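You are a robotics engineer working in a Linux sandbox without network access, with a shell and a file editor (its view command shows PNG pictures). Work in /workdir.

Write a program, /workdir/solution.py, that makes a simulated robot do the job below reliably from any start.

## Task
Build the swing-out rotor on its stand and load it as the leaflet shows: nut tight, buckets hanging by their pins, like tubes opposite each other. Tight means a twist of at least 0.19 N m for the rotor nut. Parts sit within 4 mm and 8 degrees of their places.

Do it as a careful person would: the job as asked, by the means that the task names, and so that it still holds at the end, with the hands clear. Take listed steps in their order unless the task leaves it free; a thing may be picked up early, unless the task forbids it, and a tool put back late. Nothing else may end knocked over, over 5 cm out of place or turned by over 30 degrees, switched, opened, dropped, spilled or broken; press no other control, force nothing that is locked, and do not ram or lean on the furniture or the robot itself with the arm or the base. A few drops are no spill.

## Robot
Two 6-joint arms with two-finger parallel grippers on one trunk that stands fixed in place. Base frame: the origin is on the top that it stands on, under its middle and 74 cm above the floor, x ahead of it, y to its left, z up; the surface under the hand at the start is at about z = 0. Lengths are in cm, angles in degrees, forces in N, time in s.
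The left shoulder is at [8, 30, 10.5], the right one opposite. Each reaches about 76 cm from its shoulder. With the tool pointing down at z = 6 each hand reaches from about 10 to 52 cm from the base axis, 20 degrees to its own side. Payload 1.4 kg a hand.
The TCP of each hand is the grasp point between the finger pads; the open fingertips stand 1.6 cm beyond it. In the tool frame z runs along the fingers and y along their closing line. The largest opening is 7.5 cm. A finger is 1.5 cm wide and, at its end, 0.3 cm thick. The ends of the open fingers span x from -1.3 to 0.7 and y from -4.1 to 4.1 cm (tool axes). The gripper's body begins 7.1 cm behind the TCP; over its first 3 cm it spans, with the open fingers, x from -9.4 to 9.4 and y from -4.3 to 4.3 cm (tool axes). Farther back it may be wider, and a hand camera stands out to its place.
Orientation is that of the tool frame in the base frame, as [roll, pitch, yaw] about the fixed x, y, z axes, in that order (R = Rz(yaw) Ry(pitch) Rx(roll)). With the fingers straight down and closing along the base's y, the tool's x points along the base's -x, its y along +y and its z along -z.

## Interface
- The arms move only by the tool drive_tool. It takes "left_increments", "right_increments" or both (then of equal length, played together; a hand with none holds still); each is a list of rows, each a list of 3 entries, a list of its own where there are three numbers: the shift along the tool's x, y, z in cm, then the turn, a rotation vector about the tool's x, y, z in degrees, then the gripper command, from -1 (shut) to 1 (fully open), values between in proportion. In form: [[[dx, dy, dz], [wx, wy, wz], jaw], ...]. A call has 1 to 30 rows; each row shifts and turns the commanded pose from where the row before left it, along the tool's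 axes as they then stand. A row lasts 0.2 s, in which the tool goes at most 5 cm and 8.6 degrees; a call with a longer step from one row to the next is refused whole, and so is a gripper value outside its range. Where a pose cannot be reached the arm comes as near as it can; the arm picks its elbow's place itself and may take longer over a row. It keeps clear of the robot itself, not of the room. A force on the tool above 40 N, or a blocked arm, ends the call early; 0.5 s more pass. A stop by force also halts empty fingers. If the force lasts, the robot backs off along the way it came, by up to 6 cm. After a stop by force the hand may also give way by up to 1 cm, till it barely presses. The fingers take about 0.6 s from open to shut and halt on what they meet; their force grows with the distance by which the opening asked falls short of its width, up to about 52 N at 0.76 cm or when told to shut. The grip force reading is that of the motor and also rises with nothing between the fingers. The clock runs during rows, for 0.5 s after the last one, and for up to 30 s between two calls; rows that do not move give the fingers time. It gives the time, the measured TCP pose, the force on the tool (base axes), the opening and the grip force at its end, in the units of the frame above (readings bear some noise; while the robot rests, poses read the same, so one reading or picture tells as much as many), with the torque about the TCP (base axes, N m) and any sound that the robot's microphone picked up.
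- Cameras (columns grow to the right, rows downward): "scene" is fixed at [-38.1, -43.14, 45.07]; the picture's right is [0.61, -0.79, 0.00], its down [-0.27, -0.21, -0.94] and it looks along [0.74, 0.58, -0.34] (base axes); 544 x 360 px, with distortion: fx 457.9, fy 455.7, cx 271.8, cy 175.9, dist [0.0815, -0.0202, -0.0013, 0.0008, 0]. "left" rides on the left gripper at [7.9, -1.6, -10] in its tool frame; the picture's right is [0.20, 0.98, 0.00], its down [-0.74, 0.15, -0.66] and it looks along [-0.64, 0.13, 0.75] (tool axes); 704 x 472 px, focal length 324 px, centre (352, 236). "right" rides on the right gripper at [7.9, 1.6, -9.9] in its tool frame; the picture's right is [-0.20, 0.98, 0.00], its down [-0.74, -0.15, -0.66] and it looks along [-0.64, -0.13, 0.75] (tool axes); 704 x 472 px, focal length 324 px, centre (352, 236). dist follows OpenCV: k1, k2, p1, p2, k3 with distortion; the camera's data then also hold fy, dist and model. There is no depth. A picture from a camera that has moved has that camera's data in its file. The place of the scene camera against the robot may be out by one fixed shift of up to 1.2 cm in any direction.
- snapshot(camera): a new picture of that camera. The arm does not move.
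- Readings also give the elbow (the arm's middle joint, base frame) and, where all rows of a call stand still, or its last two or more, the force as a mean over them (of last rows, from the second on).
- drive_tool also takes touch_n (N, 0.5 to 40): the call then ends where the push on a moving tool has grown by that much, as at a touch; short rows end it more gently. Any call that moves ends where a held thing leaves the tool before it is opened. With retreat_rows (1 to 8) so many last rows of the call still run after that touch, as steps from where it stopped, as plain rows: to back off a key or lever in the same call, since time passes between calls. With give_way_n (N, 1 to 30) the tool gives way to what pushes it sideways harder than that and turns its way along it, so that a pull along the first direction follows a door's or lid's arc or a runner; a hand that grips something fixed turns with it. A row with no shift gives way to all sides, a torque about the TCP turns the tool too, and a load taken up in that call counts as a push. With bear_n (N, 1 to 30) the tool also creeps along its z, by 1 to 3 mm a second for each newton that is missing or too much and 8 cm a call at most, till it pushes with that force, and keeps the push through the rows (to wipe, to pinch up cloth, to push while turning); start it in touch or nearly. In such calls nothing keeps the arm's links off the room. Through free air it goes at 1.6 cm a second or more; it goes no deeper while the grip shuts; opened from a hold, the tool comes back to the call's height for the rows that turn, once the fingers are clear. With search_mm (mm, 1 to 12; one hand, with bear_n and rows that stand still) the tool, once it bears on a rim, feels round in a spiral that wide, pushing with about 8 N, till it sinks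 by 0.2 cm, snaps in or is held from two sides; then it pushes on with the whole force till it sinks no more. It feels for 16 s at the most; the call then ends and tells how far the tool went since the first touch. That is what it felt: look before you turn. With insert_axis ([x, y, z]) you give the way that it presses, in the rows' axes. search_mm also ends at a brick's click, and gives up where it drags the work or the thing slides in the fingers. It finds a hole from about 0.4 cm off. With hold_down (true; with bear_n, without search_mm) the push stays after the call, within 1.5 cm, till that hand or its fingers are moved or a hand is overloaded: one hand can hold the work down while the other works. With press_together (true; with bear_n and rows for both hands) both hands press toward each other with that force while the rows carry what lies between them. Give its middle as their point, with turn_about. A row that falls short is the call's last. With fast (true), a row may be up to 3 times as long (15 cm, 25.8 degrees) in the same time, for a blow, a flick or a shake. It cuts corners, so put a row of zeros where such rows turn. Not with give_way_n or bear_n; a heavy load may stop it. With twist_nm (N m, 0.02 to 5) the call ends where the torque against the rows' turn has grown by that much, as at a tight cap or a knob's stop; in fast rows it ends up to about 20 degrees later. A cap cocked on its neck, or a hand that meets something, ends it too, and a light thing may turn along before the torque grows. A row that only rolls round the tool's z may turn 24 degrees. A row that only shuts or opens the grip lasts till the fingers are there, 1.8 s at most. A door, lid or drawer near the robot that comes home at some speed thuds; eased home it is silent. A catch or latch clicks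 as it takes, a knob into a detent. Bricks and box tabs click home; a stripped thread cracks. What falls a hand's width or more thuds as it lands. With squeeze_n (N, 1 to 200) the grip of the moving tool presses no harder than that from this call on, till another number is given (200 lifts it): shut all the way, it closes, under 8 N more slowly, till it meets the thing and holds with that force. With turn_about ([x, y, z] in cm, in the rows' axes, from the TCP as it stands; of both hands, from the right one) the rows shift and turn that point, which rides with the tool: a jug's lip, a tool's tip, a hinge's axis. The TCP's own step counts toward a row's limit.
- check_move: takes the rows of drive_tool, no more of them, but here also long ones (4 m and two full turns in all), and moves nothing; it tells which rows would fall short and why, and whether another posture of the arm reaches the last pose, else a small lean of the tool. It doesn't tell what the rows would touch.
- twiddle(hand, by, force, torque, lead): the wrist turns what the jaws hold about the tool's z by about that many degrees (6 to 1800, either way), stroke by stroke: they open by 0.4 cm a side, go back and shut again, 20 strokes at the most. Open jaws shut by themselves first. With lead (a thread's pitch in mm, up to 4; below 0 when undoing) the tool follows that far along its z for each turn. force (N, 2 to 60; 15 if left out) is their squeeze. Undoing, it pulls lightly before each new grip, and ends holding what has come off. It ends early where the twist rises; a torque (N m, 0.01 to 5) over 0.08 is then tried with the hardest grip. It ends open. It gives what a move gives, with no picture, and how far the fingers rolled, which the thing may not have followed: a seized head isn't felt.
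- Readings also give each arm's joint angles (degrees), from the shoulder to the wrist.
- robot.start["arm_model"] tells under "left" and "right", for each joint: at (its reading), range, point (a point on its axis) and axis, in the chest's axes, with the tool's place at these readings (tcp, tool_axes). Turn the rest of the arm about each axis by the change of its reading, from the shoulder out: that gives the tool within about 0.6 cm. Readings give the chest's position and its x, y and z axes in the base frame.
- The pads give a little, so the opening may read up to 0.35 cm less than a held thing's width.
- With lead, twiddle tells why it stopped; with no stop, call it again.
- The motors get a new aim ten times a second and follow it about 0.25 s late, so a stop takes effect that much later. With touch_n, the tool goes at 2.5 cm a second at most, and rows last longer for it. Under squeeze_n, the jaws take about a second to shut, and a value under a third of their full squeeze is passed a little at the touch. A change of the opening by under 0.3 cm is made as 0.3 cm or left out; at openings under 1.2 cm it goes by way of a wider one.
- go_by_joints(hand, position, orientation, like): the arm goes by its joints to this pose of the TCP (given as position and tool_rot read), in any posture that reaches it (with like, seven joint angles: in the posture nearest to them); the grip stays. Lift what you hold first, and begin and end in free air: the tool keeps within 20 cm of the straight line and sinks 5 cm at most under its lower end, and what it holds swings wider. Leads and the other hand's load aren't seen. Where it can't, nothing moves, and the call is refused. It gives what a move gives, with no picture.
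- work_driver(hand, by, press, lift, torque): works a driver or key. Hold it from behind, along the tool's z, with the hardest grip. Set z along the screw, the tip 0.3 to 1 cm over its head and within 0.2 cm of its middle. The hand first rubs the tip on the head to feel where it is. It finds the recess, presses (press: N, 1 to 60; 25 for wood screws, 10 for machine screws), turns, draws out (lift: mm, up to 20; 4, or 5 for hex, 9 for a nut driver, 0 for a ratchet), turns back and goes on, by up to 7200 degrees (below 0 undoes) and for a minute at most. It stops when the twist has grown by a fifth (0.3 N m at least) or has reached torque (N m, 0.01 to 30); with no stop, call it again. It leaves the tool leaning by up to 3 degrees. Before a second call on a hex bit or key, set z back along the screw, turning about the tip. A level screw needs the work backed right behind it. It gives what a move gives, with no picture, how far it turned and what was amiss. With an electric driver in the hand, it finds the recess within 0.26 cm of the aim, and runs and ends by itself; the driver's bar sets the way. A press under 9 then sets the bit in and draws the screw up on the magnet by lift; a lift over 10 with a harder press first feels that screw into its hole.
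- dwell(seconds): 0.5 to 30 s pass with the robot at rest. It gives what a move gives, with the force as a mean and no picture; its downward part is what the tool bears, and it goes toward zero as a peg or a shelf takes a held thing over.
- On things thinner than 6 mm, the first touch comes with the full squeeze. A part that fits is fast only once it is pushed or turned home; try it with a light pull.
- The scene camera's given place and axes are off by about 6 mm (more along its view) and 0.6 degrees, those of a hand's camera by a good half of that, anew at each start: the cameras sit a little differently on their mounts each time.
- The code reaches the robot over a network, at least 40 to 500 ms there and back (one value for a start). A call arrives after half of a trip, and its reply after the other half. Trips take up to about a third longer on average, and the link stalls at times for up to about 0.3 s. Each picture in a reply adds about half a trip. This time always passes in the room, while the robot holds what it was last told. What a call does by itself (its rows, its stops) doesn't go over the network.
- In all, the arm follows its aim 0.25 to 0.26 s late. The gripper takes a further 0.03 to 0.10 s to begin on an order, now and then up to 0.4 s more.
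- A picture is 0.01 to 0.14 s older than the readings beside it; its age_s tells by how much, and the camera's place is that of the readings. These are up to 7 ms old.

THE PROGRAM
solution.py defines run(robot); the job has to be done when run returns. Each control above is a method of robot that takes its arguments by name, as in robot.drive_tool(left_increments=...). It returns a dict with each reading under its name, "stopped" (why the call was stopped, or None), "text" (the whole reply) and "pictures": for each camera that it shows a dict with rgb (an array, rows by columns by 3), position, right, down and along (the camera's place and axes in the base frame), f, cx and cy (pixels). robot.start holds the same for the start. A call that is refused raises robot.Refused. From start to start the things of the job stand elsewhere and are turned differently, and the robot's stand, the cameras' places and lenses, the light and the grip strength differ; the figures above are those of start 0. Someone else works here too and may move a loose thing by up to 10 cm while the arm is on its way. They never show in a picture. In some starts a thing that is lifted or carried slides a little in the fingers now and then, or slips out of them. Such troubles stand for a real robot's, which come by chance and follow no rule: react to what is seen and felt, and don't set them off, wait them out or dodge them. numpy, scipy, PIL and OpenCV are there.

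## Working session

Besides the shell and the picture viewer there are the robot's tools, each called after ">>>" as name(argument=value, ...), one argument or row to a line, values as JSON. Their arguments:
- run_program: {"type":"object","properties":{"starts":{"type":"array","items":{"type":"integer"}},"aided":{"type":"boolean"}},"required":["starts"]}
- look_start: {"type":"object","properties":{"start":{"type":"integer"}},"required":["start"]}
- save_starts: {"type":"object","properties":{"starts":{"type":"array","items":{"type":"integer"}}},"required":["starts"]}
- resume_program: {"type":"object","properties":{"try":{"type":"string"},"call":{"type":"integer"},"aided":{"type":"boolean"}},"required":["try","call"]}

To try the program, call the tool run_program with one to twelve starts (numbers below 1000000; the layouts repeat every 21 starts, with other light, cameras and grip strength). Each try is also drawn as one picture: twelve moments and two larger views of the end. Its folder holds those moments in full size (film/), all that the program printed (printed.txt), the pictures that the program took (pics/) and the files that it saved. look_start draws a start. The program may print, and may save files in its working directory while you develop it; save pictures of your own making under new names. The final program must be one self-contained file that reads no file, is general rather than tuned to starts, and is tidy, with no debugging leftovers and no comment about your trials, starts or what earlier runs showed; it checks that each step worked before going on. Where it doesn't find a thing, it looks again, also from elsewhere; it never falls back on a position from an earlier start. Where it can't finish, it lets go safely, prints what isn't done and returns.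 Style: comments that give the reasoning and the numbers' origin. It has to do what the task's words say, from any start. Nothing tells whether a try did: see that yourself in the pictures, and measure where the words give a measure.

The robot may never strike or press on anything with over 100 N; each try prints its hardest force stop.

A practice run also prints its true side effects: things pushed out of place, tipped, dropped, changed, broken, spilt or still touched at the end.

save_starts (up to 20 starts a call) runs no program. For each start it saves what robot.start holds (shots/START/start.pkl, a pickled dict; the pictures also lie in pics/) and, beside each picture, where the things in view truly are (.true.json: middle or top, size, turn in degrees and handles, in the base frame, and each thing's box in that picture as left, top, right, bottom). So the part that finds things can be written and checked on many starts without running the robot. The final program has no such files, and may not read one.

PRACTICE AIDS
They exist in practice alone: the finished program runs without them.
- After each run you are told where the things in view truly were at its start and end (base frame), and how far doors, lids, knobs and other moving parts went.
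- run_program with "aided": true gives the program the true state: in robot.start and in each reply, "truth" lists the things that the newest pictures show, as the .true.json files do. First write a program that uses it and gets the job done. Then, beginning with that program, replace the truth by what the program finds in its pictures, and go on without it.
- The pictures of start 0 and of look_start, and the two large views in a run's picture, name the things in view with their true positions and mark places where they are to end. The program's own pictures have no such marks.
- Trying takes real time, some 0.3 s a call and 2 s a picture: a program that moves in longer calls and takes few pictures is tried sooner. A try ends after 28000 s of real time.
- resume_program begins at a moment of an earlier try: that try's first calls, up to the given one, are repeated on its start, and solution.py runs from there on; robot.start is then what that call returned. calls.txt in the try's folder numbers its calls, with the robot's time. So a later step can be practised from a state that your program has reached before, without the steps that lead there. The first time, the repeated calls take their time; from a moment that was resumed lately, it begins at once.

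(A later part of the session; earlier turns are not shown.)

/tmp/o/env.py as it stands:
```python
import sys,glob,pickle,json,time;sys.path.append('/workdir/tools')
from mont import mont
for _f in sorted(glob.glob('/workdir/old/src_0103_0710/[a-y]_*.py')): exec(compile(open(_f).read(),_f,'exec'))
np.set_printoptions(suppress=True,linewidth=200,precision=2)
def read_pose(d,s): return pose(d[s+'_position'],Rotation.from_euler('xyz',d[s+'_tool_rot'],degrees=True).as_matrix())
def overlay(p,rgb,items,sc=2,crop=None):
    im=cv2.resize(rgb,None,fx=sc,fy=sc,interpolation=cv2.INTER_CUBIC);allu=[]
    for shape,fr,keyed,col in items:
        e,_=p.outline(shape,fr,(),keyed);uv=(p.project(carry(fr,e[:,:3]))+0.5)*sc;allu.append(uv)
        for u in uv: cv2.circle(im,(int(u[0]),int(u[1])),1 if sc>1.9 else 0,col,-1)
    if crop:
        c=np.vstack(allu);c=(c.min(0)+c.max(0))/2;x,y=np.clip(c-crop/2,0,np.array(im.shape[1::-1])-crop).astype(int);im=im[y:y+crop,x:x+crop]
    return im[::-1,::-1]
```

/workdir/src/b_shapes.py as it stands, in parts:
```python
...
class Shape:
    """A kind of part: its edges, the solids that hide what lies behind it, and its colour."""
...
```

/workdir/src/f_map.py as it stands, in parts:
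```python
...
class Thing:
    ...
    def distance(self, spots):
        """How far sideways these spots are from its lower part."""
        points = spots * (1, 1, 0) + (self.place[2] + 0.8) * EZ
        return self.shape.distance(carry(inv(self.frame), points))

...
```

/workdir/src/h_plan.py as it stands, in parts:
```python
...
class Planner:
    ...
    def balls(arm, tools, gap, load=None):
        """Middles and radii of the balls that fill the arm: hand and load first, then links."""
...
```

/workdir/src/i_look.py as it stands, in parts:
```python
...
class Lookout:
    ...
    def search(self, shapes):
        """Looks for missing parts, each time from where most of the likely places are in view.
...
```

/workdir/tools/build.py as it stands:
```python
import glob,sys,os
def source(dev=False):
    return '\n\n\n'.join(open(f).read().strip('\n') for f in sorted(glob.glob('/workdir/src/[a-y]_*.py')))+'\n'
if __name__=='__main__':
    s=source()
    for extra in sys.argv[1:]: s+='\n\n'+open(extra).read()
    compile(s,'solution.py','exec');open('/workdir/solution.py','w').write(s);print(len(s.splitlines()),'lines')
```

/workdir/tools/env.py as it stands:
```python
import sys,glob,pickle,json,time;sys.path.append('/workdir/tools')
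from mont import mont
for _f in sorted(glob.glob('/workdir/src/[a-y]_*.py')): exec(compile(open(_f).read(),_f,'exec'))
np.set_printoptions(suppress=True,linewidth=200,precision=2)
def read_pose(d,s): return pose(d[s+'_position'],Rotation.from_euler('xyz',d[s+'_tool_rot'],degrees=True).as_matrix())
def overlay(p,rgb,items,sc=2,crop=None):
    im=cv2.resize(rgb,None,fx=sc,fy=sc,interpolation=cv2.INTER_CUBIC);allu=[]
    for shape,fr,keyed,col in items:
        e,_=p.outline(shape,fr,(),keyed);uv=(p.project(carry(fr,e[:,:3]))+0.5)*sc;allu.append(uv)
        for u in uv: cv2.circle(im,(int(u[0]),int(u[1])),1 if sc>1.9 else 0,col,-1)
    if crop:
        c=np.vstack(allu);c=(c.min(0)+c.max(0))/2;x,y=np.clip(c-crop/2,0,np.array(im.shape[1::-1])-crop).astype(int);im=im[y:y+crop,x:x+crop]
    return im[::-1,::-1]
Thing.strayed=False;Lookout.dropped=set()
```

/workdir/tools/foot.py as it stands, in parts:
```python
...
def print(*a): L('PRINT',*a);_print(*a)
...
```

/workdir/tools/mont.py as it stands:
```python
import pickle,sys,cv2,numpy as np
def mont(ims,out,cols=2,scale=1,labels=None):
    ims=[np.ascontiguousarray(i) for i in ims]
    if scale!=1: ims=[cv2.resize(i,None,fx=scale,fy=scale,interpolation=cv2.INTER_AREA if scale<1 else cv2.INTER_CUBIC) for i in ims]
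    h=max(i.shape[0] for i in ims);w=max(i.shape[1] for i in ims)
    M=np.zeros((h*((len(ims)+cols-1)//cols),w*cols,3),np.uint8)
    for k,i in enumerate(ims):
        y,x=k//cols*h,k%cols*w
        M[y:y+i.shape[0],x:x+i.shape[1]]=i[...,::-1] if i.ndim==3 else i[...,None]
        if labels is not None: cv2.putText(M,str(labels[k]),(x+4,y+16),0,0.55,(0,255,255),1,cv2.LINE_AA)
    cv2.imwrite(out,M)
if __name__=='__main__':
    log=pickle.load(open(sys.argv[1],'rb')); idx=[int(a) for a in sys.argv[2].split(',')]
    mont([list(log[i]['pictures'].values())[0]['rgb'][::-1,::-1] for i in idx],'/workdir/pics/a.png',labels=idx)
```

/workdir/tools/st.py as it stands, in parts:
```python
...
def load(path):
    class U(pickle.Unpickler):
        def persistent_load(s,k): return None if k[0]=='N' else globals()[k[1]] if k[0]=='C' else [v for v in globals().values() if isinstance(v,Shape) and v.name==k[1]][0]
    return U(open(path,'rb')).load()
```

```bash
cd /workdir && cat src/a_base.py src/g_arm.py src/e_kin.py
```

```text
"""Builds the swing-out rotor on its stand and loads it.

The leaflet's order: collar, rotor, washer, nut (tight), four buckets, four sleeves, four tubes
with like tubes opposite each other.

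The arms' readings are some degrees off, and the fits are a fraction of a millimetre wide, so all
is measured by the hand cameras: models of the parts are fitted to the edges in each picture, and
one Kalman filter keeps the places of the parts together with the errors of both arms. A held part
and its seat are measured in the same picture, where most of what is left of those errors cancels.

Lengths are in cm and angles in degrees. A pose is a 4 x 4 matrix in the base frame; a part's own
frame has its origin in the middle of its underside.
"""
import collections
import contextlib
import functools
import itertools
import math
import typing

import cv2
import numpy as np
from scipy.spatial.transform import Rotation

EYE3 = np.eye(3)
EX, EY, EZ = EYE3
inv = np.linalg.inv


def norm(v):
    return np.sqrt(np.einsum("...i,...i", v, v))


def unit(v):
    return v / (norm(v)[..., None] + 1e-12)


def wrap(angle, period=360.0):
    return (angle + period / 2) % period - period / 2


def rot(vector):
    """The matrix of a rotation vector."""
    return Rotation.from_rotvec(vector, degrees=True).as_matrix()


def rotvec(matrix):
    return Rotation.from_matrix(matrix[..., :3, :3]).as_rotvec(degrees=True)


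def pose(place=(0, 0, 0), axes=EYE3):
    place, axes = np.asarray(place, float), np.asarray(axes, float)
    out = np.zeros(np.broadcast_shapes(place.shape[:-1], axes.shape[:-2]) + (4, 4))
    out[..., :3, :3], out[..., :3, 3], out[..., 3, 3] = axes, place, 1
    return out


def upright(place, yaw=0.0):
    return pose(place, rot(yaw * EZ))


def raised(frame, height):
    return pose(np.multiply.outer(height, EZ)) @ frame


def about(point, vector):
    """The motion that turns by a rotation vector about a point."""
    turn = rot(vector)
    return pose(point - turn @ point, turn)


def carry(frame, points):
    """Points given in a frame (or in each of several), in the frame's parent."""
    points = np.asarray(points, float)
    if frame.ndim == 2:
        return points @ frame[:3, :3].T + frame[:3, 3]
    return points @ frame[:, :3, :3].transpose(0, 2, 1) + frame[:, None, :3, 3]


def nudged(frame, step, pivot):
    """A pose shifted by step[:3] and turned by step[3:] about the pivot."""
    return pose(step[:3]) @ about(pivot, step[3:]) @ frame


def step_between(old, new, pivot):
    """The step that nudged() needs to get from one pose to the other."""
    motion = new @ inv(old)
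    return np.r_[carry(motion, pivot) - pivot, rotvec(motion)]


def lever(arm):
    """Turns a step about one point into the same step about a point that lies `arm` from it."""
    out = np.tile(np.eye(6), (*np.shape(arm)[:-1], 1, 1))
    out[..., :3, 3:] = np.radians(np.cross(np.asarray(arm)[..., None, :], EYE3))
    return out


def in_axes(frame):
    """Turns a step in a frame's own axes into the same step in its parent's axes."""
    out = np.zeros((*frame.shape[:-2], 6, 6))
    out[..., :3, :3] = out[..., 3:, 3:] = frame[..., :3, :3]
    return out


def between(old, new, shift=3.0, turn=6.0):
    """Poses on the straight way to a new one, at most this shift and turn apart."""
    step = step_between(old, new, old[:3, 3])
    count = int(max(norm(step[:3]) / shift, norm(step[3:]) / turn)) + 1
    return [nudged(old, step * (k + 1) / count, old[:3, 3]) for k in range(count)]


def bearing_of(way):
    return np.degrees(np.arctan2(way[..., 1], way[..., 0]))


def yaw_of(frame):
    return bearing_of(frame[:3, 0])


def tilt_of(frame):
    return math.degrees(math.acos(np.clip(frame[2, 2], -1, 1)))


def lies(frame):
    return abs(frame[2, 2]) < 0.5


def overturned(frame):
    return frame[2, 2] <= -0.5


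def heading(yaw):
    yaw = np.radians(yaw)
    return np.stack([np.cos(yaw), np.sin(yaw), 0 * yaw], -1)


def hand_axes(yaw, pitch):
    """Tool axes with a level closing line and the fingers `pitch` ahead of straight down."""
    yaw, pitch = np.broadcast_arrays(yaw, np.radians(pitch))
    ahead, sin, cos = heading(yaw), np.sin(pitch)[..., None], np.cos(pitch)[..., None]
    return np.stack([-cos * ahead - sin * EZ, heading(yaw + 90), sin * ahead - cos * EZ], -1)


def hand_angles(frame):
    """Yaw and pitch of a tool pose, as hand_axes() takes them."""
    yaw = math.degrees(math.atan2(-frame[0, 1], frame[1, 1]))
    return yaw, math.degrees(math.atan2(frame[:3, 2] @ heading(yaw), -frame[2, 2]))


class Stuck(Exception):
    """The job cannot be finished."""


class Trouble(Exception):
    """A step did not work; it may be tried again."""


class NoWay(Trouble):
    """A move could not be planned, so nothing has moved."""
# ---------------------------------------------------------------------------- moving an arm

class Arm(Hand):
    """Drives one arm through true poses."""

    # A swing that dies away leaves each joint in the middle of its band of friction.
    SHAKE = np.repeat((2.0, -1.5, 1.1, -0.8, 0.5, -0.25, 0.0), 2)
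    SHAKE_AXES = unit(np.mgrid[1:4, -3:4, -3:4].reshape(3, -1).T)
    DROP = 1.2  # the last stretch of every approach leads down, so that friction acts alike

    def __init__(self, robot, side):
        super().__init__(robot.start, side)
        self.robot = robot
        self.aim = self.read  # the commanded pose, which the rows' increments add to
        self.lag = np.zeros(6)  # by how much the aim must lead, coming down; in outward_axes()
        self.opening, self.squeeze = OPEN, 200
        self.take_in(robot.start)
        self.load = None
        self.parked = False

    def take_in(self, reply):
        self.reply = reply
        self.read, self.gap = self.pose_in(reply), reply[self.side + "_finger_gap"]
        self.twist = reply[self.side + "_ft_torque"][2]  # about the vertical

    def reset_aim(self):
        """The commanded pose is not told, so this sets it: to where the arm is."""
        position, orientation, joints = (self.reply[f"{self.side}_{name}"]
                                         for name in ("position", "tool_rot", "joint angles"))
        self.aim, self.lag = self.read, np.zeros(6)
        with contextlib.suppress(self.robot.Refused):  # then arrive() makes up for the rest
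            self.take_in(self.robot.go_by_joints(hand=self.side, position=position,
                                                 orientation=orientation, like=joints))

    def rows(self, aims):
        steps = inv(np.array([self.aim, *aims[:-1]])) @ np.array(aims)
        jaw = float(2 * self.opening / OPEN - 1)
        return {self.side + "_increments": [[step[:3, 3].tolist(), rotvec(step).tolist(), jaw]
                                            for step in steps]}

    def reaches(self, tool):
        """Asks the robot, which keeps a margin of its own from its body."""
        return "fall short" not in self.robot.check_move(**self.rows(self.aims_for([tool])))["text"]

    def play(self, aims):
        """Commands one pose a row. Returns why the robot stopped early, if it did."""
        self.parked = False
        for first in range(0, len(aims), 30):
            part = aims[first:first + 30]
            try:
                self.take_in(self.robot.drive_tool(**self.rows(part), squeeze_n=self.squeeze))
            except self.robot.Refused as refusal:
                return str(refusal)
            self.aim = part[-1]
            if self.reply["stopped"] or "out of reach" in self.reply["text"]:
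                self.aim = self.read
                return self.reply["stopped"] or "out of reach"
        return None

    def outward_axes(self, tools):
        """Turns a step in axes that swing with the arm (x outward, z up) into the base's axes."""
        bearings = bearing_of(tools[..., :3, 3] - self.foot)
        return in_axes(rot(np.multiply.outer(bearings, EZ)))

    def aims_for(self, tools):
        reads = self.to_read(np.array(tools))
        steps = self.outward_axes(reads) @ self.lag
        return pose(reads[:, :3, 3] + steps[:, :3], rot(steps[:, 3:]) @ reads[:, :3, :3])

    def run(self, aims):
        """Plays aims, with further rows between those too far apart, and comes to rest."""
        aims = [self.aim, *aims]
        stopped = self.play([*(aim for pair in zip(aims, aims[1:]) for aim in between(*pair, 4, 8)),
                             aims[-1]])
        if self.load and not self.holds():
            raise Trouble(f"the {self.load.shape.name} has slipped out of the fingers")
        if stopped:
            raise Trouble(f"the {self.side} arm was stopped: {stopped}")

    def holds(self):
        """Whether the load is still between the fingers, if only by a narrower part of it."""
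        return self.gap > 0.55 * GRIPS[self.load.shape].width

    def follow(self, tools, opening=None):
        """Goes through these poses in free air."""
        # Near its body the robot trims rows without a word, which would skew all later ones.
        if norm(rotvec(self.aim @ inv(self.read))) > 1.7:
            self.reset_aim()
        self.opening = self.opening if opening is None else opening
        self.run(self.aims_for(tools))
        if norm(self.true()[:3, 3] - tools[-1][:3, 3]) > 2.5:
            raise Trouble(f"the {self.side} arm fell short")
        # Over hundreds of calls the sum of the increments drifts from the robot's own by some
        # millimetres. In free air the reading is unbiased, so the sum is drawn toward it.
        tcp = self.aim[:3, 3]
        self.aim = nudged(self.aim, 0.2 * step_between(self.aim, self.read, tcp), tcp)

    def rise(self, height):
        """Moves straight up; slowly at first, while a part may still be in its hole."""
        self.run(raised(self.aim, np.r_[np.arange(0.3, height, 0.9), height]))

    def sink(self, depth):
        self.run(raised(self.aim, np.linspace(0, -depth, int(abs(depth) / 0.4) + 3)[1:]))

    def set_opening(self, opening):
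        self.opening = min(opening, OPEN)
        self.run([self.aim])

    def shut(self, squeeze):
        self.squeeze, self.opening = squeeze, 0.0
        self.run([self.aim] * 2)

    def shake(self, aim, pivot, amounts):
        """Aims that swing about the pivot, round the axis that stirs all joints best."""
        joints = lever(pivot - aim[:3, 3]) @ self.effects(aim[None])[0, :, :6]
        swing = self.linkage.solve(aim[None])[2][0, 1]  # the shoulder's axis
        axes = self.SHAKE_AXES @ np.array([swing, np.cross(swing, EZ), EZ])
        stir = abs(np.linalg.pinv(joints, 1e-3)[:, 3:] @ axes.T).min(0)
        axis = axes[stir.argmax()] * min(0.8 / stir.max(), 1.8)
        return [about(pivot, amount * axis) @ aim for amount in amounts]

    def arrive(self, goal, pivot, within, tries=4):
        """Comes down to a pose until the pivot, riding with the tool, is that near its place."""
        miss = step_between(self.true(), goal, pivot)
        for attempt in range(tries):
            aim = self.aims_for([goal])[0]
            top = raised(aim, self.DROP)
            above = raised(self.aim, max(top[2, 3] - self.aim[2, 3], 0))
            # A small miss is mended without the swing, which scatters by half a millimetre itself.
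            rough = norm(miss[:2]) > 0.22 or norm(miss[3:]) > 1.3
            swing = self.shake(top, pivot + self.DROP * EZ, self.SHAKE) if rough else []
            down = raised(aim, self.DROP * np.array([0.7, 0.4, 0.2, 0.07, 0]))
            self.run([above, top, *swing, *down])
            miss = step_between(self.true(), goal, pivot)
            self.lag += self.outward_axes(goal).T @ lever(goal[:3, 3] - pivot) @ miss
            if norm(self.lag[:3]) > 2.0 or norm(self.lag[3:]) > 3.5:  # more than friction does
                raise Trouble(f"the {self.side} hand is held back")
            if norm(miss[:3] * (1, 1, 0.4)) < within and norm(miss[3:]) < 0.6 + 6 * within:
                return
# ---------------------------------------------------------------------------- the arms' geometry

class Linkage:
    """An arm's geometry, from the robot's own arm model."""

    def __init__(self, start, side):
        model = start["arm_model"][side]
        real = [0, 1, 3, 4, 5, 6]  # the third of the seven joints is a dummy
        point = np.array(model["point"])[real] + start["chest position"]
        axis = np.array(model["axis"])[real]
        reach = np.linalg.lstsq(np.c_[axis[4], -axis[5]], point[5] - point[4], rcond=None)[0][0]
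        wrist = point[4] + reach * axis[4]  # where the last two axes meet
        tcp = np.array(model["tcp"]) + start["chest position"]
        tool_axes = np.array(model["tool_axes"])
        self.base = np.r_[point[0, :2], point[1, 2]]
        self.shoulder_out = norm(point[1] - self.base)
        self.upper, self.fore, self.neck = norm(np.diff([*point[1:4], wrist], axis=0))
        self.wrist_in_tool = tool_axes @ (wrist - tcp)
        self.zero, self.sign = np.zeros(6), np.ones(6)
        angles, _, axes = self.solve(pose(tcp, tool_axes.T)[None])
        self.sign = np.sign((axes[0] * axis).sum(1))
        self.zero = np.array(model["at"])[real] - self.sign * angles[0]
        self.range = np.array(model["range"])[real]

    def solve(self, tools):
        """For each tool pose, elbow up: joint angles, a point on each joint's axis, the axes."""
        along = tools[:, :3, 2]
        wrist = carry(tools, [self.wrist_in_tool])[:, 0]
        swing = bearing_of(wrist - self.base)
        out, side = heading(swing), heading(swing + 90)
        lean = (along * side).sum(1)
        neck = unit(along - lean[:, None] * side)
        shoulder, knuckle = self.base + self.shoulder_out * out, wrist - self.neck * neck
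        span = norm(knuckle - shoulder)

        def from_vertical(v):
            return np.arctan2((v * out).sum(1), v[:, 2]) % (2 * math.pi)

        def corner(a, b, opposite):
            return np.arccos(np.clip((a * a + b * b - opposite * opposite) / (2 * a * b), -1, 1))

        lift = from_vertical(knuckle - shoulder) - corner(self.upper, span, self.fore)
        bend = math.pi - corner(self.upper, self.fore, span)
        elbow = shoulder + self.upper * (np.sin(lift)[:, None] * out + np.cos(lift)[:, None] * EZ)
        cross = np.cross(neck, side)
        roll = np.arctan2((np.cross(-cross, tools[:, :3, 0]) * along).sum(1),
                          -(cross * tools[:, :3, 0]).sum(1))
        angles = np.degrees([np.radians(swing), lift, bend, from_vertical(neck) - lift - bend,
                             np.arcsin(np.clip(lean, -1, 1)), roll]).T
        points = np.stack([self.base + 0 * out, shoulder, elbow, knuckle, wrist, wrist], 1)
        axes = np.stack([EZ + 0 * out, side, side, side, cross, along], 1)
        return self.zero + self.sign * wrap(angles), points, axes

    def leeway(self, tools):
        """For each tool pose, the degrees left to a joint's limit or to a straight elbow."""
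        angles = self.solve(tools)[0]
        left = np.minimum(angles - self.range[:, 0], self.range[:, 1] - angles).min(1)
        bend = self.sign[2] * (angles[:, 2] - self.zero[2])
        # Near a straight elbow 5 degrees of bend give as little room as 1 does elsewhere.
        return np.minimum(left, (bend - 10) / 5)
```

```bash
cd /workdir && cat /tmp/exp.py; cat tools/droploop.py; cat tools/dl.sh; cat tools/st.py; python3 - <<'E'
import pickle,collections,re
d=pickle.load(open('runs/052_start214/probe.pkl','rb'))
print(len(d))
c=collections.Counter(re.sub(r'-?\d+\.?\d*','N',x[4])[:260] for x in d)
for k,v in c.most_common(20): print(v,k)
E
```

```text
def main(robot):
    job=resumed('044_start214/190',robot);pl=job.planner;rng=np.random.default_rng(0);out=[]
    for arm in job.arms: job.park(arm)
    job.world.things=[];job.world.wall=None
    for arm in job.arms:
        arm.set_opening(5.0);start=pl.posture(arm,arm.true());n=0
        while n<700:
            po=mirrored(arm,rng.uniform((-110,8,0.8,-125,-57),(100,50,9,125,78)));po[2]=0.8+8*rng.random()**2;tool=pl.tools_at(arm,[po])
            if tool[0,0,3]<2 or (tool[0,0,3]>28 and rng.random()<0.6) or not np.isfinite(pl.merit(arm,tool,3,5.0,())[0]): continue
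            top=po+(0,0,3,0,0);mid=np.array([po[0],max(po[1],22),14,0,18]);way=np.vstack([np.linspace(start,mid,6)[1:],np.linspace(mid,top,10)[1:],[po]])
            r=robot.check_move(**arm.rows(arm.aims_for(pl.tools_at(arm,way))));n+=1
            out.append((arm.side,po,tool[0],arm.aims_for(tool)[0],r['text']))
    pickle.dump(out,open('probe.pkl','wb'))
# drops one kind of part again and again, and lets the program stand it up each time
def droploop(job,shape,count,seed):
    rng=np.random.default_rng(seed);job.dropped=set(job.dropped);left=[count];_b=Job.bring
    def bring(self,arm,seat):
        if arm.load.shape is shape and seat.parent and left[0]>0:
            left[0]-=1
            spots=self.free_spots(arm.load,3.0);spots=spots[(abs(norm(spots-arm.foot)-32)<12)&(spots[:,0]>18)&(spots[:,1]>-38)&(spots[:,1]<55)]
            for _ in range(30):
                s=spots[rng.integers(len(spots))];h=rng.uniform(3,15)
                tool=pose(s+h*EZ,hand_axes(bearing_of(s-arm.foot),slant_of(arm.load.local)+rng.normal(0,12)))
                if self.planner.leeway(arm,tool[None])[0]>4 and self.planner.room(arm,tool[None],4,arm.load)[0]>1.2: break
            self.move(arm,tool);RIG['left']=rng.uniform(0.5,2.5);L('PRINT ---- drop',count-left[0])
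            arm.run([pose(4*heading(rng.uniform(0,360)))@arm.aim])
        return _b(self,arm,seat)
    Job.bring=bring;Job.grasp=_grasp;shaken=False
    for _ in range(12*count+5):
        try:
            if shaken: job.recover()
            shaken=False
            if any(t.seat for t in job.world.of(shape)): break
            L('PRINT state',[(_d(t),'tilt %.0f'%tilt_of(t.frame)) for t in job.world.of(shape)],[(x['centre'],x['tilt']) for x in N.get('truth') or [] if shape.name in x['name'] and 'stand' not in x['name']])
            job.advance()
        except Trouble as e:
            L('PRINT',e);shaken=True
            if job.fruitless>=1: break
    Job.bring=_b
grep -E "PRINT|\+$2|-$2| pick |let_go|search.*False|STOP" /workdir/runs/$1*/dev.txt | grep -v "state \[\] \[\]\|slipped out\|---- drop" | sed 's/PRINT//; s/posture//; s/  */ /g' | cut -c1-120
exec(open('/workdir/tools/env.py').read())
def load(path):
    class U(pickle.Unpickler):
        def persistent_load(s,k): return None if k[0]=='N' else globals()[k[1]] if k[0]=='C' else [v for v in globals().values() if isinstance(v,Shape) and v.name==k[1]][0]
    return U(open(path,'rb')).load()
1400
1336 every row is in reach
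8 left hand would fall short: row N (row N: the arm would meet the robot's body; short by N cm and N degrees; no clear posture reaches the last pose from here; it does with the tool turned by [N, N, N] degrees about the base axes)
5 right hand would fall short: row N, N, N, N, N, N, N (row N: joint N at its end (N is at the shoulder); short by N cm and N degrees; another posture of the arm reaches the last pose)
4 left hand would fall short: row N, N (row N: joint N at its end (N is at the shoulder); short by N cm and N degrees; another posture of the arm reaches the last pose)
4 right hand would fall short: row N, N, N, N (row N: joint N at its end (N is at the shoulder); short by N cm and N degrees; another posture of the arm reaches the last pose)
3 left hand would fall short: row N, N, N, N, N (row N: joint N at its end (N is at the shoulder); short by N cm and N degrees; another posture of the arm reaches the last pose)
2 left hand would fall short: row N, N, N, N, N, N, N (row N: joint N at its end (N is at the shoulder); short by N cm and N degrees; another posture of the arm reaches the last pose)
2 left hand would fall short: row N, N, N (row N: joint N at its end (N is at the shoulder); short by N cm and N degrees; another posture of the arm reaches the last pose)
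2 left hand would fall short: row N (row N: joint N at its end (N is at the shoulder); short by N cm and N degrees; another posture of the arm reaches the last pose)
2 left hand would fall short: row N, N, N, N, N, N, N, N, N, N (row N: joint N at its end (N is at the shoulder); short by N cm and N degrees; another posture of the arm reaches the last pose)
2 left hand would fall short: row N, N, N, N, N (row N: the arm would meet the robot's body; short by N cm and N degrees; another posture of the arm reaches the last pose)
2 right hand would fall short: row N, N, N, N, N, N (row N: joint N at its end (N is at the shoulder); short by N cm and N degrees; another posture of the arm reaches the last pose)
2 right hand would fall short: row N, N (row N: joint N at its end (N is at the shoulder); short by N cm and N degrees; another posture of the arm reaches the last pose)
2 right hand would fall short: row N (row N: joint N at its end (N is at the shoulder); short by N cm and N degrees; another posture of the arm reaches the last pose)
2 right hand would fall short: row N, N, N, N, N, N, N, N (row N: joint N at its end (N is at the shoulder); short by N cm and N degrees; another posture of the arm reaches the last pose)
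2 right hand would fall short: row N, N (row N: the arm would meet the robot's body; short by N cm and N degrees; no clear posture reaches the last pose from here; it does with the tool turned by [N, N, N] degrees about the base axes)
1 left hand would fall short: row N, N, N, N, N, N (row N: joint N at its end (N is at the shoulder); short by N cm and N degrees; another posture of the arm reaches the last pose)
1 left hand would fall short: row N, N, N, N, N, N, N, N (row N: joint N at its end (N is at the shoulder); short by N cm and N degrees; another posture of the arm reaches the last pose)
1 left hand would fall short: row N, N, N, N, N, N, N, N, N (row N: joint N at its end (N is at the shoulder); short by N cm and N degrees; another posture of the arm reaches the last pose)
1 left hand would fall short: row N, N, N, N, N (row N: the arm would meet the other arm; short by N cm and N degrees; another posture of the arm reaches the last pose)
```

```bash
cd /workdir && python3 - <<'E'
import pickle,collections,re,numpy as np
np.set_printoptions(precision=1,suppress=True,linewidth=200)
d=pickle.load(open('runs/052_start214/probe.pkl','rb'))
for s,po,t,a,txt in d:
    if 'fall short' in txt and ('body' in txt or 'other arm' in txt or 'itself' in txt):
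        m=re.search(r'row ([\d, ]+) \(row (\d+): ([^;]*); short by ([\d.]+) cm',txt)
        print(s,po,t[:3,3],m.groups())
E
cat tools/env.py; bash tools/dl.sh 051 nut | head -70
```

```text
left [-62.5  18.1   6.1 -93.1 -30.7] [14.4 14.   6.1] ('15', '15', "the arm would meet the robot's body", '3.0')
left [-16.4  10.4   5.9  76.1 -23.4] [16.  27.1  5.9] ('15', '15', "the arm would meet the robot's body", '2.6')
left [-93.1  44.7   6.3 -19.   47.4] [  3.6 -14.7   6.3] ('5, 6, 7, 8, 9', '5', 'the arm would meet the other arm', '6.1')
left [  9.9  22.2   6.4 -14.5  49.8] [27.9 33.8  6.4] ('14, 15', '14', "the arm would meet the robot's body", '0.7')
left [-84.5  21.5   1.1 -59.7  12.6] [8.1 8.6 1.1] ('15', '15', "the arm would meet the robot's body", '0.5')
left [ -81.8   21.8    1.5 -123.6  -27.5] [9.1 8.5 1.5] ('11, 12, 13, 14, 15', '11', "the arm would meet the robot's body", '0.9')
left [ 6.4 12.   3.  76.3  7.7] [18.  31.4  3. ] ('15', '15', "the arm would meet the robot's body", '3.2')
left [-34.4   9.    5.3   2.6 -50.5] [13.4 24.9  5.3] ('15', '15', "the arm would meet the robot's body", '2.4')
left [ 32.6  13.5   6.9 -58.7  44.5] [17.4 37.3  6.9] ('15', '15', "the arm would meet the robot's body", '0.6')
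left [-28.8  15.5   2.6 -53.5  51.1] [19.6 22.5  2.6] ('10, 11, 12, 13, 14, 15', '10', "the arm would meet the robot's body", '0.7')
left [-21.1  10.    4.5  90.6 -50.4] [15.4 26.4  4.5] ('14, 15', '14', "the arm would meet the robot's body", '0.9')
left [-87.6  30.7   2.4  30.5  -1.6] [ 7.3 -0.7  2.4] ('14, 15', '14', "the arm would meet the robot's body", '1.0')
left [  26.9   12.6    3.6 -107.7   11.4] [17.2 35.7  3.6] ('15', '15', "the arm would meet the robot's body", '2.1')
left [-87.   34.2   8.1  89.8   7.2] [ 7.8 -4.1  8.1] ('9, 10, 11, 12, 13, 14, 15', '9', "the arm would meet the robot's body", '0.2')
left [ -93.9   20.1    4.6 -100.2   11.8] [4.7 9.9 4.6] ('11, 12, 13, 14, 15', '11', "the arm would meet the robot's body", '0.2')
left [-94.7  43.9   5.6 -17.4  60.7] [  2.4 -13.7   5.6] ('5, 6, 13, 14, 15', '5', 'the arm would meet the other arm', '5.9')
left [-17.5  11.8   5.4 -89.   25.5] [17.2 26.5  5.4] ('15', '15', "the arm would meet the robot's body", '1.6')
right [ 87.2  43.8   4.6 -89.6 -23.5] [ 8.1 13.7  4.6] ('5, 6, 7, 8, 9, 10, 11, 12, 13', '5', 'the arm would meet the other arm', '1.3')
right [ 69.2  25.8   1.   55.8 -36. ] [15.2 -5.9  1. ] ('14, 15', '14', "the arm would meet the robot's body", '0.4')
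right [ 99.3  18.5   7.5 -85.5 -51.2] [  3.  -11.7   7.5] ('6, 7, 8, 9', '6', "the arm would meet the robot's body", '0.4')
right [  96.1   23.2    4.1 -118.5  -55.3] [ 3.6 -6.9  4.1] ('15', '15', "the arm would meet the robot's body", '1.7')
right [ 88.2  34.8   4.7 -97.7  20.5] [7.1 4.7 4.7] ('9, 10, 11, 12, 13, 14, 15', '9', "the arm would meet the robot's body", '0.4')
right [  92.7   41.     1.  -110.6    7.2] [ 4.1 11.   1. ] ('7, 8, 9, 10, 11, 12, 13, 14, 15', '7', "the arm would meet the robot's body", '0.5')
right [ 91.1  17.1   4.6  85.1 -43.1] [  5.7 -12.9   4.6] ('10, 11, 12, 13, 14, 15', '10', "the arm would meet the robot's body", '0.3')
right [-30.2   9.6   5.  -56.   -9.8] [ 14.3 -34.8   5. ] ('14, 15', '14', "the arm would meet the robot's body", '0.4')
right [-42.7  12.4   1.8 114.    5. ] [ 15.1 -38.4   1.8] ('14, 15', '14', "the arm would meet the robot's body", '0.5')
import sys,glob,pickle,json,time;sys.path.append('/workdir/tools')
from mont import mont
for _f in sorted(glob.glob('/workdir/src/[a-y]_*.py')): exec(compile(open(_f).read(),_f,'exec'))
np.set_printoptions(suppress=True,linewidth=200,precision=2)
def read_pose(d,s): return pose(d[s+'_position'],Rotation.from_euler('xyz',d[s+'_tool_rot'],degrees=True).as_matrix())
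def overlay(p,rgb,items,sc=2,crop=None):
    im=cv2.resize(rgb,None,fx=sc,fy=sc,interpolation=cv2.INTER_CUBIC);allu=[]
    for shape,fr,keyed,col in items:
        e,_=p.outline(shape,fr,(),keyed);uv=(p.project(carry(fr,e[:,:3]))+0.5)*sc;allu.append(uv)
        for u in uv: cv2.circle(im,(int(u[0]),int(u[1])),1 if sc>1.9 else 0,col,-1)
    if crop:
        c=np.vstack(allu);c=(c.min(0)+c.max(0))/2;x,y=np.clip(c-crop/2,0,np.array(im.shape[1::-1])-crop).astype(int);im=im[y:y+crop,x:x+crop]
    return im[::-1,::-1]
Thing.strayed=False;Lookout.dropped=set()
 190 state [('nut[ 15.8 -19.8 -0. ]', 'tilt 0')] []
 201 pick R nut[ 15.5 -19.9 9.3] (5,6) -> True gap 3.07 [ 48. 14. 11. -69. 24.]
 202 rig: lets go of nut at [ 44.4 -33. 6.3]
 206 state [] [([15.8, -19.7, 0.9], 0)]
 208 look#3 r +nut[ 41.2 -31.1 1.7]
 218 pick R nut[ 40.9 -31.4 10.7] (34,10) -> True gap 3.12 [ -1. 34. 11. -58. 48.]
 226 look#9 r ? *sle q0.94 s0.60 x4 +nut[ 36.9 -15. 1.6]
 226 let_go R seat(table [ 36.3 -14.8 1.6]) -> 2.1s
 226 state [('nut[ 36.9 -15. 1.6]', 'tilt 90')] [([36.8, -14.1, 1.6], 90)]
 237 pick R nut[ 36.8 -15.1 10. ] (0,9) -> True gap 3.09 [27. 34. 11. 83. 12.] 2.3s
 245 look#15 r ? +nut[16.7 1. 1.6]
 245 let_go R seat(table [16.8 1.6 1.6]) -> 3.0s
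 245 state [('nut[16.7 1. 1.6]', 'tilt 90')] [([16.2, 1.5, 1.6], 90)]
 252 pick L nut[16.9 1. 1.7] (3,15) !! the arm does not get down to the nut
 252 the arm does not get down to the nut
 255 state [('nut[16.9 1. 1.7]', 'tilt 90')] [([16.2, 1.5, 1.6], 90)]
 260 pick R nut[16.7 0.8 1.6] (0,1) !! the arm does not get down to the nut
 260 the arm does not get down to the nut
 263 state [('nut[16.7 0.8 1.6]', 'tilt 89')] [([16.2, 1.5, 1.6], 90)]
 267 STOP out of reach [0.0, 0.11, 0.06] [-0.2, -0.8, -0.2] gap 6.19 ["left hand out of reach, approached as far as the 
 267 pick L nut[16.7 0.8 1.6] (0,0) !! the left arm was stopped: out of reach
 267 the left arm was stopped: out of reach
 270 state [('nut[16.7 0.8 1.6]', 'tilt 89')] [([16.2, 1.5, 1.6], 90)]
 276 pick L nut[16.9 1. 1.7] (3,15) !! the arm does not get down to the nut
 276 the arm does not get down to the nut
 279 state [('nut[16.9 1. 1.7]', 'tilt 89')] [([16.2, 1.5, 1.6], 90)]
 286 pick R nut[16.8 0.9 1.5] (0,1) !! the arm does not get down to the nut
 286 the arm does not get down to the nut
 289 state [('nut[16.8 0.9 1.5]', 'tilt 88')] [([16.2, 1.5, 1.6], 90)]
 293 STOP out of reach [0.04, 0.04, 0.05] [-0.5, -0.1, 2.1] gap 6.19 ["left hand out of reach, approached as far as the 
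 293 pick L nut[16.8 0.9 1.5] (0,0) !! the left arm was stopped: out of reach
 293 the left arm was stopped: out of reach
 296 state [('nut[16.8 0.9 1.5]', 'tilt 88')] [([16.2, 1.5, 1.6], 90)]
 304 pick R nut[16.8 0.9 1.5] (0,4) !! the arm does not get down to the nut
 304 the arm does not get down to the nut
 307 state [('nut[16.8 0.9 1.5]', 'tilt 91')] [([16.2, 1.5, 1.6], 90)]
 319 pick L nut[16.8 1.4 10. ] (3,13) -> True gap 3.06 [-72. 29. 11. 42. 35.] 2.1s
 327 look#30 l ? +nut[34.2 33.1 1.6]
 327 let_go L seat(table [34. 33.1 1.6]) -> 3.3s
 327 state [('nut[34.2 33.1 1.6]', 'tilt 90')] []
 337 pick L nut[33.9 33. 10.1] (0,4) -> True gap 3.06 [ 9. 28. 11. 82. -19.]
 346 look#36 l ? +nut[16.7 0.4 1.6]
 346 let_go L seat(table [16.8 0.4 1.6]) -> 
 346 state [('nut[16.7 0.4 1.6]', 'tilt 90')] [([15.9, 0.0, 1.5], 90)]
 351 pick R nut[16.7 0.4 1.6] (3,15) !! the arm does not get down to the nut
 351 the arm does not get down to the nut
 354 state [('nut[16.7 0.4 1.6]', 'tilt 90')] [([15.9, 0.0, 1.5], 90)]
 357 STOP out of reach [0.04, 0.07, 0.07] [0.9, -0.7, 2.2] gap 6.16 ["left hand out of reach, approached as far as the a
 357 pick L nut[16.7 0.4 1.6] (0,2) !! the left arm was stopped: out of reach
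 357 the left arm was stopped: out of reach
 360 state [('nut[16.7 0.4 1.6]', 'tilt 90')] [([15.9, 0.0, 1.5], 90)]
 365 pick R nut[16.7 0.4 1.6] (3,15) !! the arm does not get down to the nut
 365 the arm does not get down to the nut
 368 state [('nut[16.7 0.4 1.6]', 'tilt 89')] [([15.9, 0.0, 1.5], 90)]
 373 pick L nut[16.7 0.4 1.6] (0,2) !! the arm does not get down to the nut
 373 the arm does not get down to the nut
 375 STOP out of reach [-0.01, 0.05, 0.01] [0.9, 2.4, -1.3] gap 6.16 ["left hand out of reach, approached as far as the 
 375 the left arm was stopped: out of reach
 377 STOP out of reach [-0.06, 0.03, -0.01] [-0.3, 1.6, -1.9] gap 6.16 ["left hand out of reach, approached as far as th
 377 the left arm was stopped: out of reach
 379 STOP out of reach [-0.06, 0.05, 0.03] [0.6, 1.7, -0.5] gap 6.16 ["left hand out of reach, approached as far as the 
 379 the left arm was stopped: out of reach
 381 state [('nut[16.7 0.4 1.6]', 'tilt 89')] [([15.9, 0.0, 1.5], 90)]
 393 pick R nut[16.4 0.2 10.1] (3,13) -> True gap 3.06 [ 73. 31. 11. -41. 35.] 2.3s
 401 look#45 r ? +nut[18.8 -0.5 1.6]
 401 let_go R seat(table [18.8 -0.4 1.6]) -> 5.4s
 401 state [('nut[18.8 -0.5 1.6]', 'tilt 90')] []
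 405 STOP out of reach [-0.06, -0.01, 0.01] [0.3, 0.6, 0.8] gap 6.16 ["right hand out of reach, approached as far as the
 405 pick R nut[18.8 -0.6 1.5] (0,0) !! the right arm was stopped: out of reach
 405 the right arm was stopped: out of reach
```

```bash
cd /workdir && ls runs/044_start214 | head; ls runs/044_start214/* | head -20; cat tools/res.sh; grep -n "def resumed" -A14 tools/foot.py; cat tools/simall.sh; cat tools/dropall.sh
```

```text
before021.pkl
before022.pkl
before023.pkl
before024.pkl
before025.pkl
before026.pkl
before027.pkl
before028.pkl
before029.pkl
before030.pkl
runs/044_start214/before021.pkl
runs/044_start214/before022.pkl
runs/044_start214/before023.pkl
runs/044_start214/before024.pkl
runs/044_start214/before025.pkl
runs/044_start214/before026.pkl
runs/044_start214/before027.pkl
runs/044_start214/before028.pkl
runs/044_start214/before029.pkl
runs/044_start214/before030.pkl
runs/044_start214/before031.pkl
runs/044_start214/before032.pkl
runs/044_start214/before033.pkl
runs/044_start214/before034.pkl
runs/044_start214/before035.pkl
runs/044_start214/before036.pkl
runs/044_start214/before037.pkl
runs/044_start214/before038.pkl
runs/044_start214/before039.pkl
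runs/044_start214/before040.pkl
#!/bin/bash
# res.sh RUN CALL [spare rounds] [dropped kinds]: build a program that goes on from a saved state
cd /workdir; cat > /tmp/exp.py <<X
SPARE_ROUNDS=${3:-14}
def main(robot):
    job=resumed('$1/$2',robot);job.dropped=set(job.dropped)|set([$4]);go_on(job)
X
python3 tools/build.py tools/foot.py /tmp/exp.py
114:def resumed(path,robot):
115-    job=robot.job=load_state(glob.glob('/workdir/runs/'+path.split('/')[0]+'*')[0]+'/state%04d.pkl'%int(path.split('/')[1]),robot);robot.survey=False;return job
116-def go_on(job):
117-    try: job.work()
118-    except Stuck as e: print('Stuck',e)
119-    job.leave()
120-def run(robot):
121-    try: main(Proxy(robot))
122-    except (Exception,SystemExit) as e:
123-        L(traceback.format_exc()[-600:] if not isinstance(e,(Trouble,Stuck)) else e);print('EXC',repr(e))
124-    L('cpu %.0f'%time.process_time(),'pics',N['pics'])
125-_shut=Arm.shut
126-def shut(self,sq):
127-    _shut(self,sq)
128-    if sq<30: L('shut gap',self.gap)
cd /workdir;(timeout 560 python3 tools/sim.py 0 1 2 3 4 5 6 7 8 9 > /tmp/a.txt 2>&1 & timeout 560 python3 tools/sim.py 10 11 12 13 14 15 16 17 18 19 > /tmp/b.txt 2>&1; wait); cat /tmp/a.txt /tmp/b.txt | uniq | cut -c1-220
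cd /workdir; python3 tools/drops.py $(seq 0 2 19) > /tmp/a.txt 2>&1 & python3 tools/drops.py $(seq 1 2 19) > /tmp/b.txt 2>&1; wait; cat /tmp/a.txt /tmp/b.txt
```

```bash
cd /workdir && cat > /tmp/fit.py <<'E'
exec(open('/workdir/tools/st.py').read())
import re
job=load('runs/044_start214/state0190.pkl')
d=pickle.load(open('runs/052_start214/probe.pkl','rb'))
arms={a.side:a for a in job.arms}
rows=[]
for s,po,t,a,txt in d:
    bad='fall short' in txt and 'body' in txt and '15 (' in txt
    if 'fall short' in txt and not bad: continue
    m,r=job.planner.balls(arms[s],t[None],5.0)
    rows.append((bad,s,po,t,m[0],r))
for box in [((2.2,-19,0),(9.8,19,h)) for h in (0.5,2,3,4,5.9)]+[((-5,-19,0),(x,19,h)) for x in (5,7,8) for h in (2,4,5.9)]+[((-5,-y,0),(x,y,h)) for x in (5,7,8) for y in (6,9,12) for h in (3,6,12)]:
    S=Shape('x',1,20,6).box(*box)
    dist=np.array([(S.distance(m)-r).min() for _,_,_,_,m,r in rows]);bad=np.array([x[0] for x in rows])
    near=np.array([abs(x[3][1,3])<15 for x in rows])
    print(box,'bad',np.sort(dist[bad&near]).round(1),'ok<0.3:',(dist[~bad]<0.3).sum())
E
python3 /tmp/fit.py
```

```text
((2.2, -19, 0), (9.8, 19, 0.5)) bad [-0.6 -0.3 -0.3 -0.3 -0.3  0.4  2.5  2.6  2.7  5.1  6.1] ok<0.3: 22
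((2.2, -19, 0), (9.8, 19, 2)) bad [-1.6 -1.  -0.6 -0.6 -0.6 -0.3  1.   1.1  1.2  3.6  4.6] ok<0.3: 45
((2.2, -19, 0), (9.8, 19, 3)) bad [-1.6 -1.2 -1.2 -0.6 -0.6 -0.4  0.   0.1  0.2  2.7  3.6] ok<0.3: 67
((2.2, -19, 0), (9.8, 19, 4)) bad [-2.4 -1.5 -1.4 -0.8 -0.8 -0.6 -0.6 -0.3 -0.3  1.8  2.6] ok<0.3: 83
((2.2, -19, 0), (9.8, 19, 5.9)) bad [-2.4 -1.6 -1.6 -1.2 -1.2 -0.8 -0.8 -0.6 -0.6 -0.   0.7] ok<0.3: 111
((-5, -19, 0), (5, 19, 2)) bad [-0.6 -0.5 -0.3 -0.1 -0.   0.3  0.4  1.1  2.   4.   5.2] ok<0.3: 9
((-5, -19, 0), (5, 19, 4)) bad [-1.6 -1.6 -0.8 -0.6 -0.6 -0.6 -0.6 -0.3  1.1  2.   3.5] ok<0.3: 18
((-5, -19, 0), (5, 19, 5.9)) bad [-2.1 -1.8 -1.2 -1.2 -0.8 -0.8 -0.6 -0.6  0.1  0.5  2.4] ok<0.3: 26
((-5, -19, 0), (7, 19, 2)) bad [-1.6 -0.6 -0.6 -0.6 -0.3  0.   0.3  1.1  1.2  3.9  4.6] ok<0.3: 21
((-5, -19, 0), (7, 19, 4)) bad [-2.4 -1.6 -1.6 -1.  -0.8 -0.8 -0.6 -0.3 -0.3  1.9  2.6] ok<0.3: 43
((-5, -19, 0), (7, 19, 5.9)) bad [-2.4 -2.1 -1.8 -1.2 -1.2 -1.2 -0.8 -0.6 -0.6  0.   0.8] ok<0.3: 63
((-5, -19, 0), (8, 19, 2)) bad [-1.6 -0.9 -0.6 -0.6 -0.6 -0.3  0.3  1.1  1.2  3.9  4.6] ok<0.3: 27
((-5, -19, 0), (8, 19, 4)) bad [-2.4 -1.6 -1.6 -1.  -0.8 -0.8 -0.6 -0.3 -0.3  1.9  2.6] ok<0.3: 57
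((-5, -19, 0), (8, 19, 5.9)) bad [-2.4 -2.1 -1.8 -1.2 -1.2 -1.2 -0.8 -0.6 -0.6  0.   0.7] ok<0.3: 74
((-5, -6, 0), (5, 6, 3)) bad [-0.4 -0.4 -0.3  0.2  0.9  1.   1.1  1.5  2.2  3.6  4.3] ok<0.3: 7
((-5, -6, 0), (5, 6, 6)) bad [-0.8 -0.8 -0.6 -0.4 -0.1  0.4  0.5  0.6  0.9  1.2  2.3] ok<0.3: 12
((-5, -6, 0), (5, 6, 12)) bad [-2.  -1.7 -1.6 -1.5 -1.4 -1.  -1.  -0.4 -0.3  0.9  1.3] ok<0.3: 42
((-5, -9, 0), (5, 9, 3)) bad [-1.2 -0.7 -0.6 -0.4 -0.4 -0.3  0.1  0.2  1.5  3.5  4.3] ok<0.3: 8
((-5, -9, 0), (5, 9, 6)) bad [-1.6 -1.6 -1.2 -0.9 -0.8 -0.6 -0.6 -0.4  0.4  1.2  2.3] ok<0.3: 20
((-5, -9, 0), (5, 9, 12)) bad [-2.8 -2.4 -2.4 -2.4 -2.3 -1.8 -1.6 -1.6 -1.6 -0.4  1.3] ok<0.3: 63
((-5, -12, 0), (5, 12, 3)) bad [-1.2 -0.7 -0.6 -0.6 -0.5 -0.4 -0.3  0.1  1.5  3.2  4.3] ok<0.3: 15
((-5, -12, 0), (5, 12, 6)) bad [-2.2 -1.8 -1.2 -1.2 -0.8 -0.8 -0.6 -0.6  0.4  0.6  2.3] ok<0.3: 25
((-5, -12, 0), (5, 12, 12)) bad [-2.8 -2.8 -2.4 -2.4 -2.4 -2.4 -2.3 -1.6 -1.6 -0.8  1.3] ok<0.3: 67
((-5, -6, 0), (7, 6, 3)) bad [-1.6 -0.6 -0.4 -0.1  0.2  0.6  0.7  1.   1.1  3.1  3.6] ok<0.3: 21
((-5, -6, 0), (7, 6, 6)) bad [-2.4 -0.9 -0.8 -0.8 -0.8 -0.6 -0.6  0.1  0.6  0.7  0.9] ok<0.3: 36
((-5, -6, 0), (7, 6, 12)) bad [-3.4 -2.4 -2.4 -1.6 -1.4 -1.2 -1.1 -1.  -0.8 -0.7  0.9] ok<0.3: 81
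((-5, -9, 0), (7, 9, 3)) bad [-1.6 -1.2 -0.7 -0.6 -0.6 -0.4  0.1  0.2  0.2  3.   3.6] ok<0.3: 26
((-5, -9, 0), (7, 9, 6)) bad [-2.4 -1.6 -1.6 -1.2 -0.9 -0.8 -0.8 -0.6 -0.6  0.   0.7] ok<0.3: 52
((-5, -9, 0), (7, 9, 12)) bad [-3.5 -2.4 -2.4 -2.4 -2.4 -2.4 -2.3 -1.6 -1.6 -0.8 -0.7] ok<0.3: 108
((-5, -12, 0), (7, 12, 3)) bad [-1.6 -1.2 -0.8 -0.7 -0.6 -0.6 -0.4  0.1  0.2  3.   3.6] ok<0.3: 32
((-5, -12, 0), (7, 12, 6)) bad [-2.4 -2.2 -1.8 -1.2 -1.2 -1.2 -0.8 -0.6 -0.6  0.   0.7] ok<0.3: 58
((-5, -12, 0), (7, 12, 12)) bad [-3.5 -2.8 -2.4 -2.4 -2.4 -2.4 -2.4 -2.3 -1.6 -1.2 -0.7] ok<0.3: 118
((-5, -6, 0), (8, 6, 3)) bad [-1.6 -0.6 -0.5 -0.4 -0.3  0.2  0.7  1.   1.1  3.   3.6] ok<0.3: 27
((-5, -6, 0), (8, 6, 6)) bad [-2.4 -0.9 -0.9 -0.8 -0.8 -0.8 -0.6  0.1  0.6  0.6  0.9] ok<0.3: 47
((-5, -6, 0), (8, 6, 12)) bad [-3.7 -2.4 -2.4 -1.6 -1.4 -1.2 -1.1 -1.  -1.  -0.9  0.9] ok<0.3: 95
((-5, -9, 0), (8, 9, 3)) bad [-1.6 -1.2 -0.7 -0.6 -0.6 -0.4 -0.3  0.1  0.2  3.   3.6] ok<0.3: 34
((-5, -9, 0), (8, 9, 6)) bad [-2.4 -1.6 -1.6 -1.2 -0.9 -0.9 -0.8 -0.6 -0.6  0.   0.6] ok<0.3: 65
((-5, -9, 0), (8, 9, 12)) bad [-3.7 -2.4 -2.4 -2.4 -2.4 -2.4 -2.3 -1.6 -1.6 -1.  -0.9] ok<0.3: 127
((-5, -12, 0), (8, 12, 3)) bad [-1.6 -1.2 -0.8 -0.7 -0.6 -0.6 -0.4  0.1  0.2  3.   3.6] ok<0.3: 39
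((-5, -12, 0), (8, 12, 6)) bad [-2.4 -2.2 -1.8 -1.2 -1.2 -1.2 -0.8 -0.6 -0.6  0.   0.6] ok<0.3: 70
((-5, -12, 0), (8, 12, 12)) bad [-3.7 -2.8 -2.4 -2.4 -2.4 -2.4 -2.4 -2.3 -1.6 -1.2 -0.9] ok<0.3: 134
```

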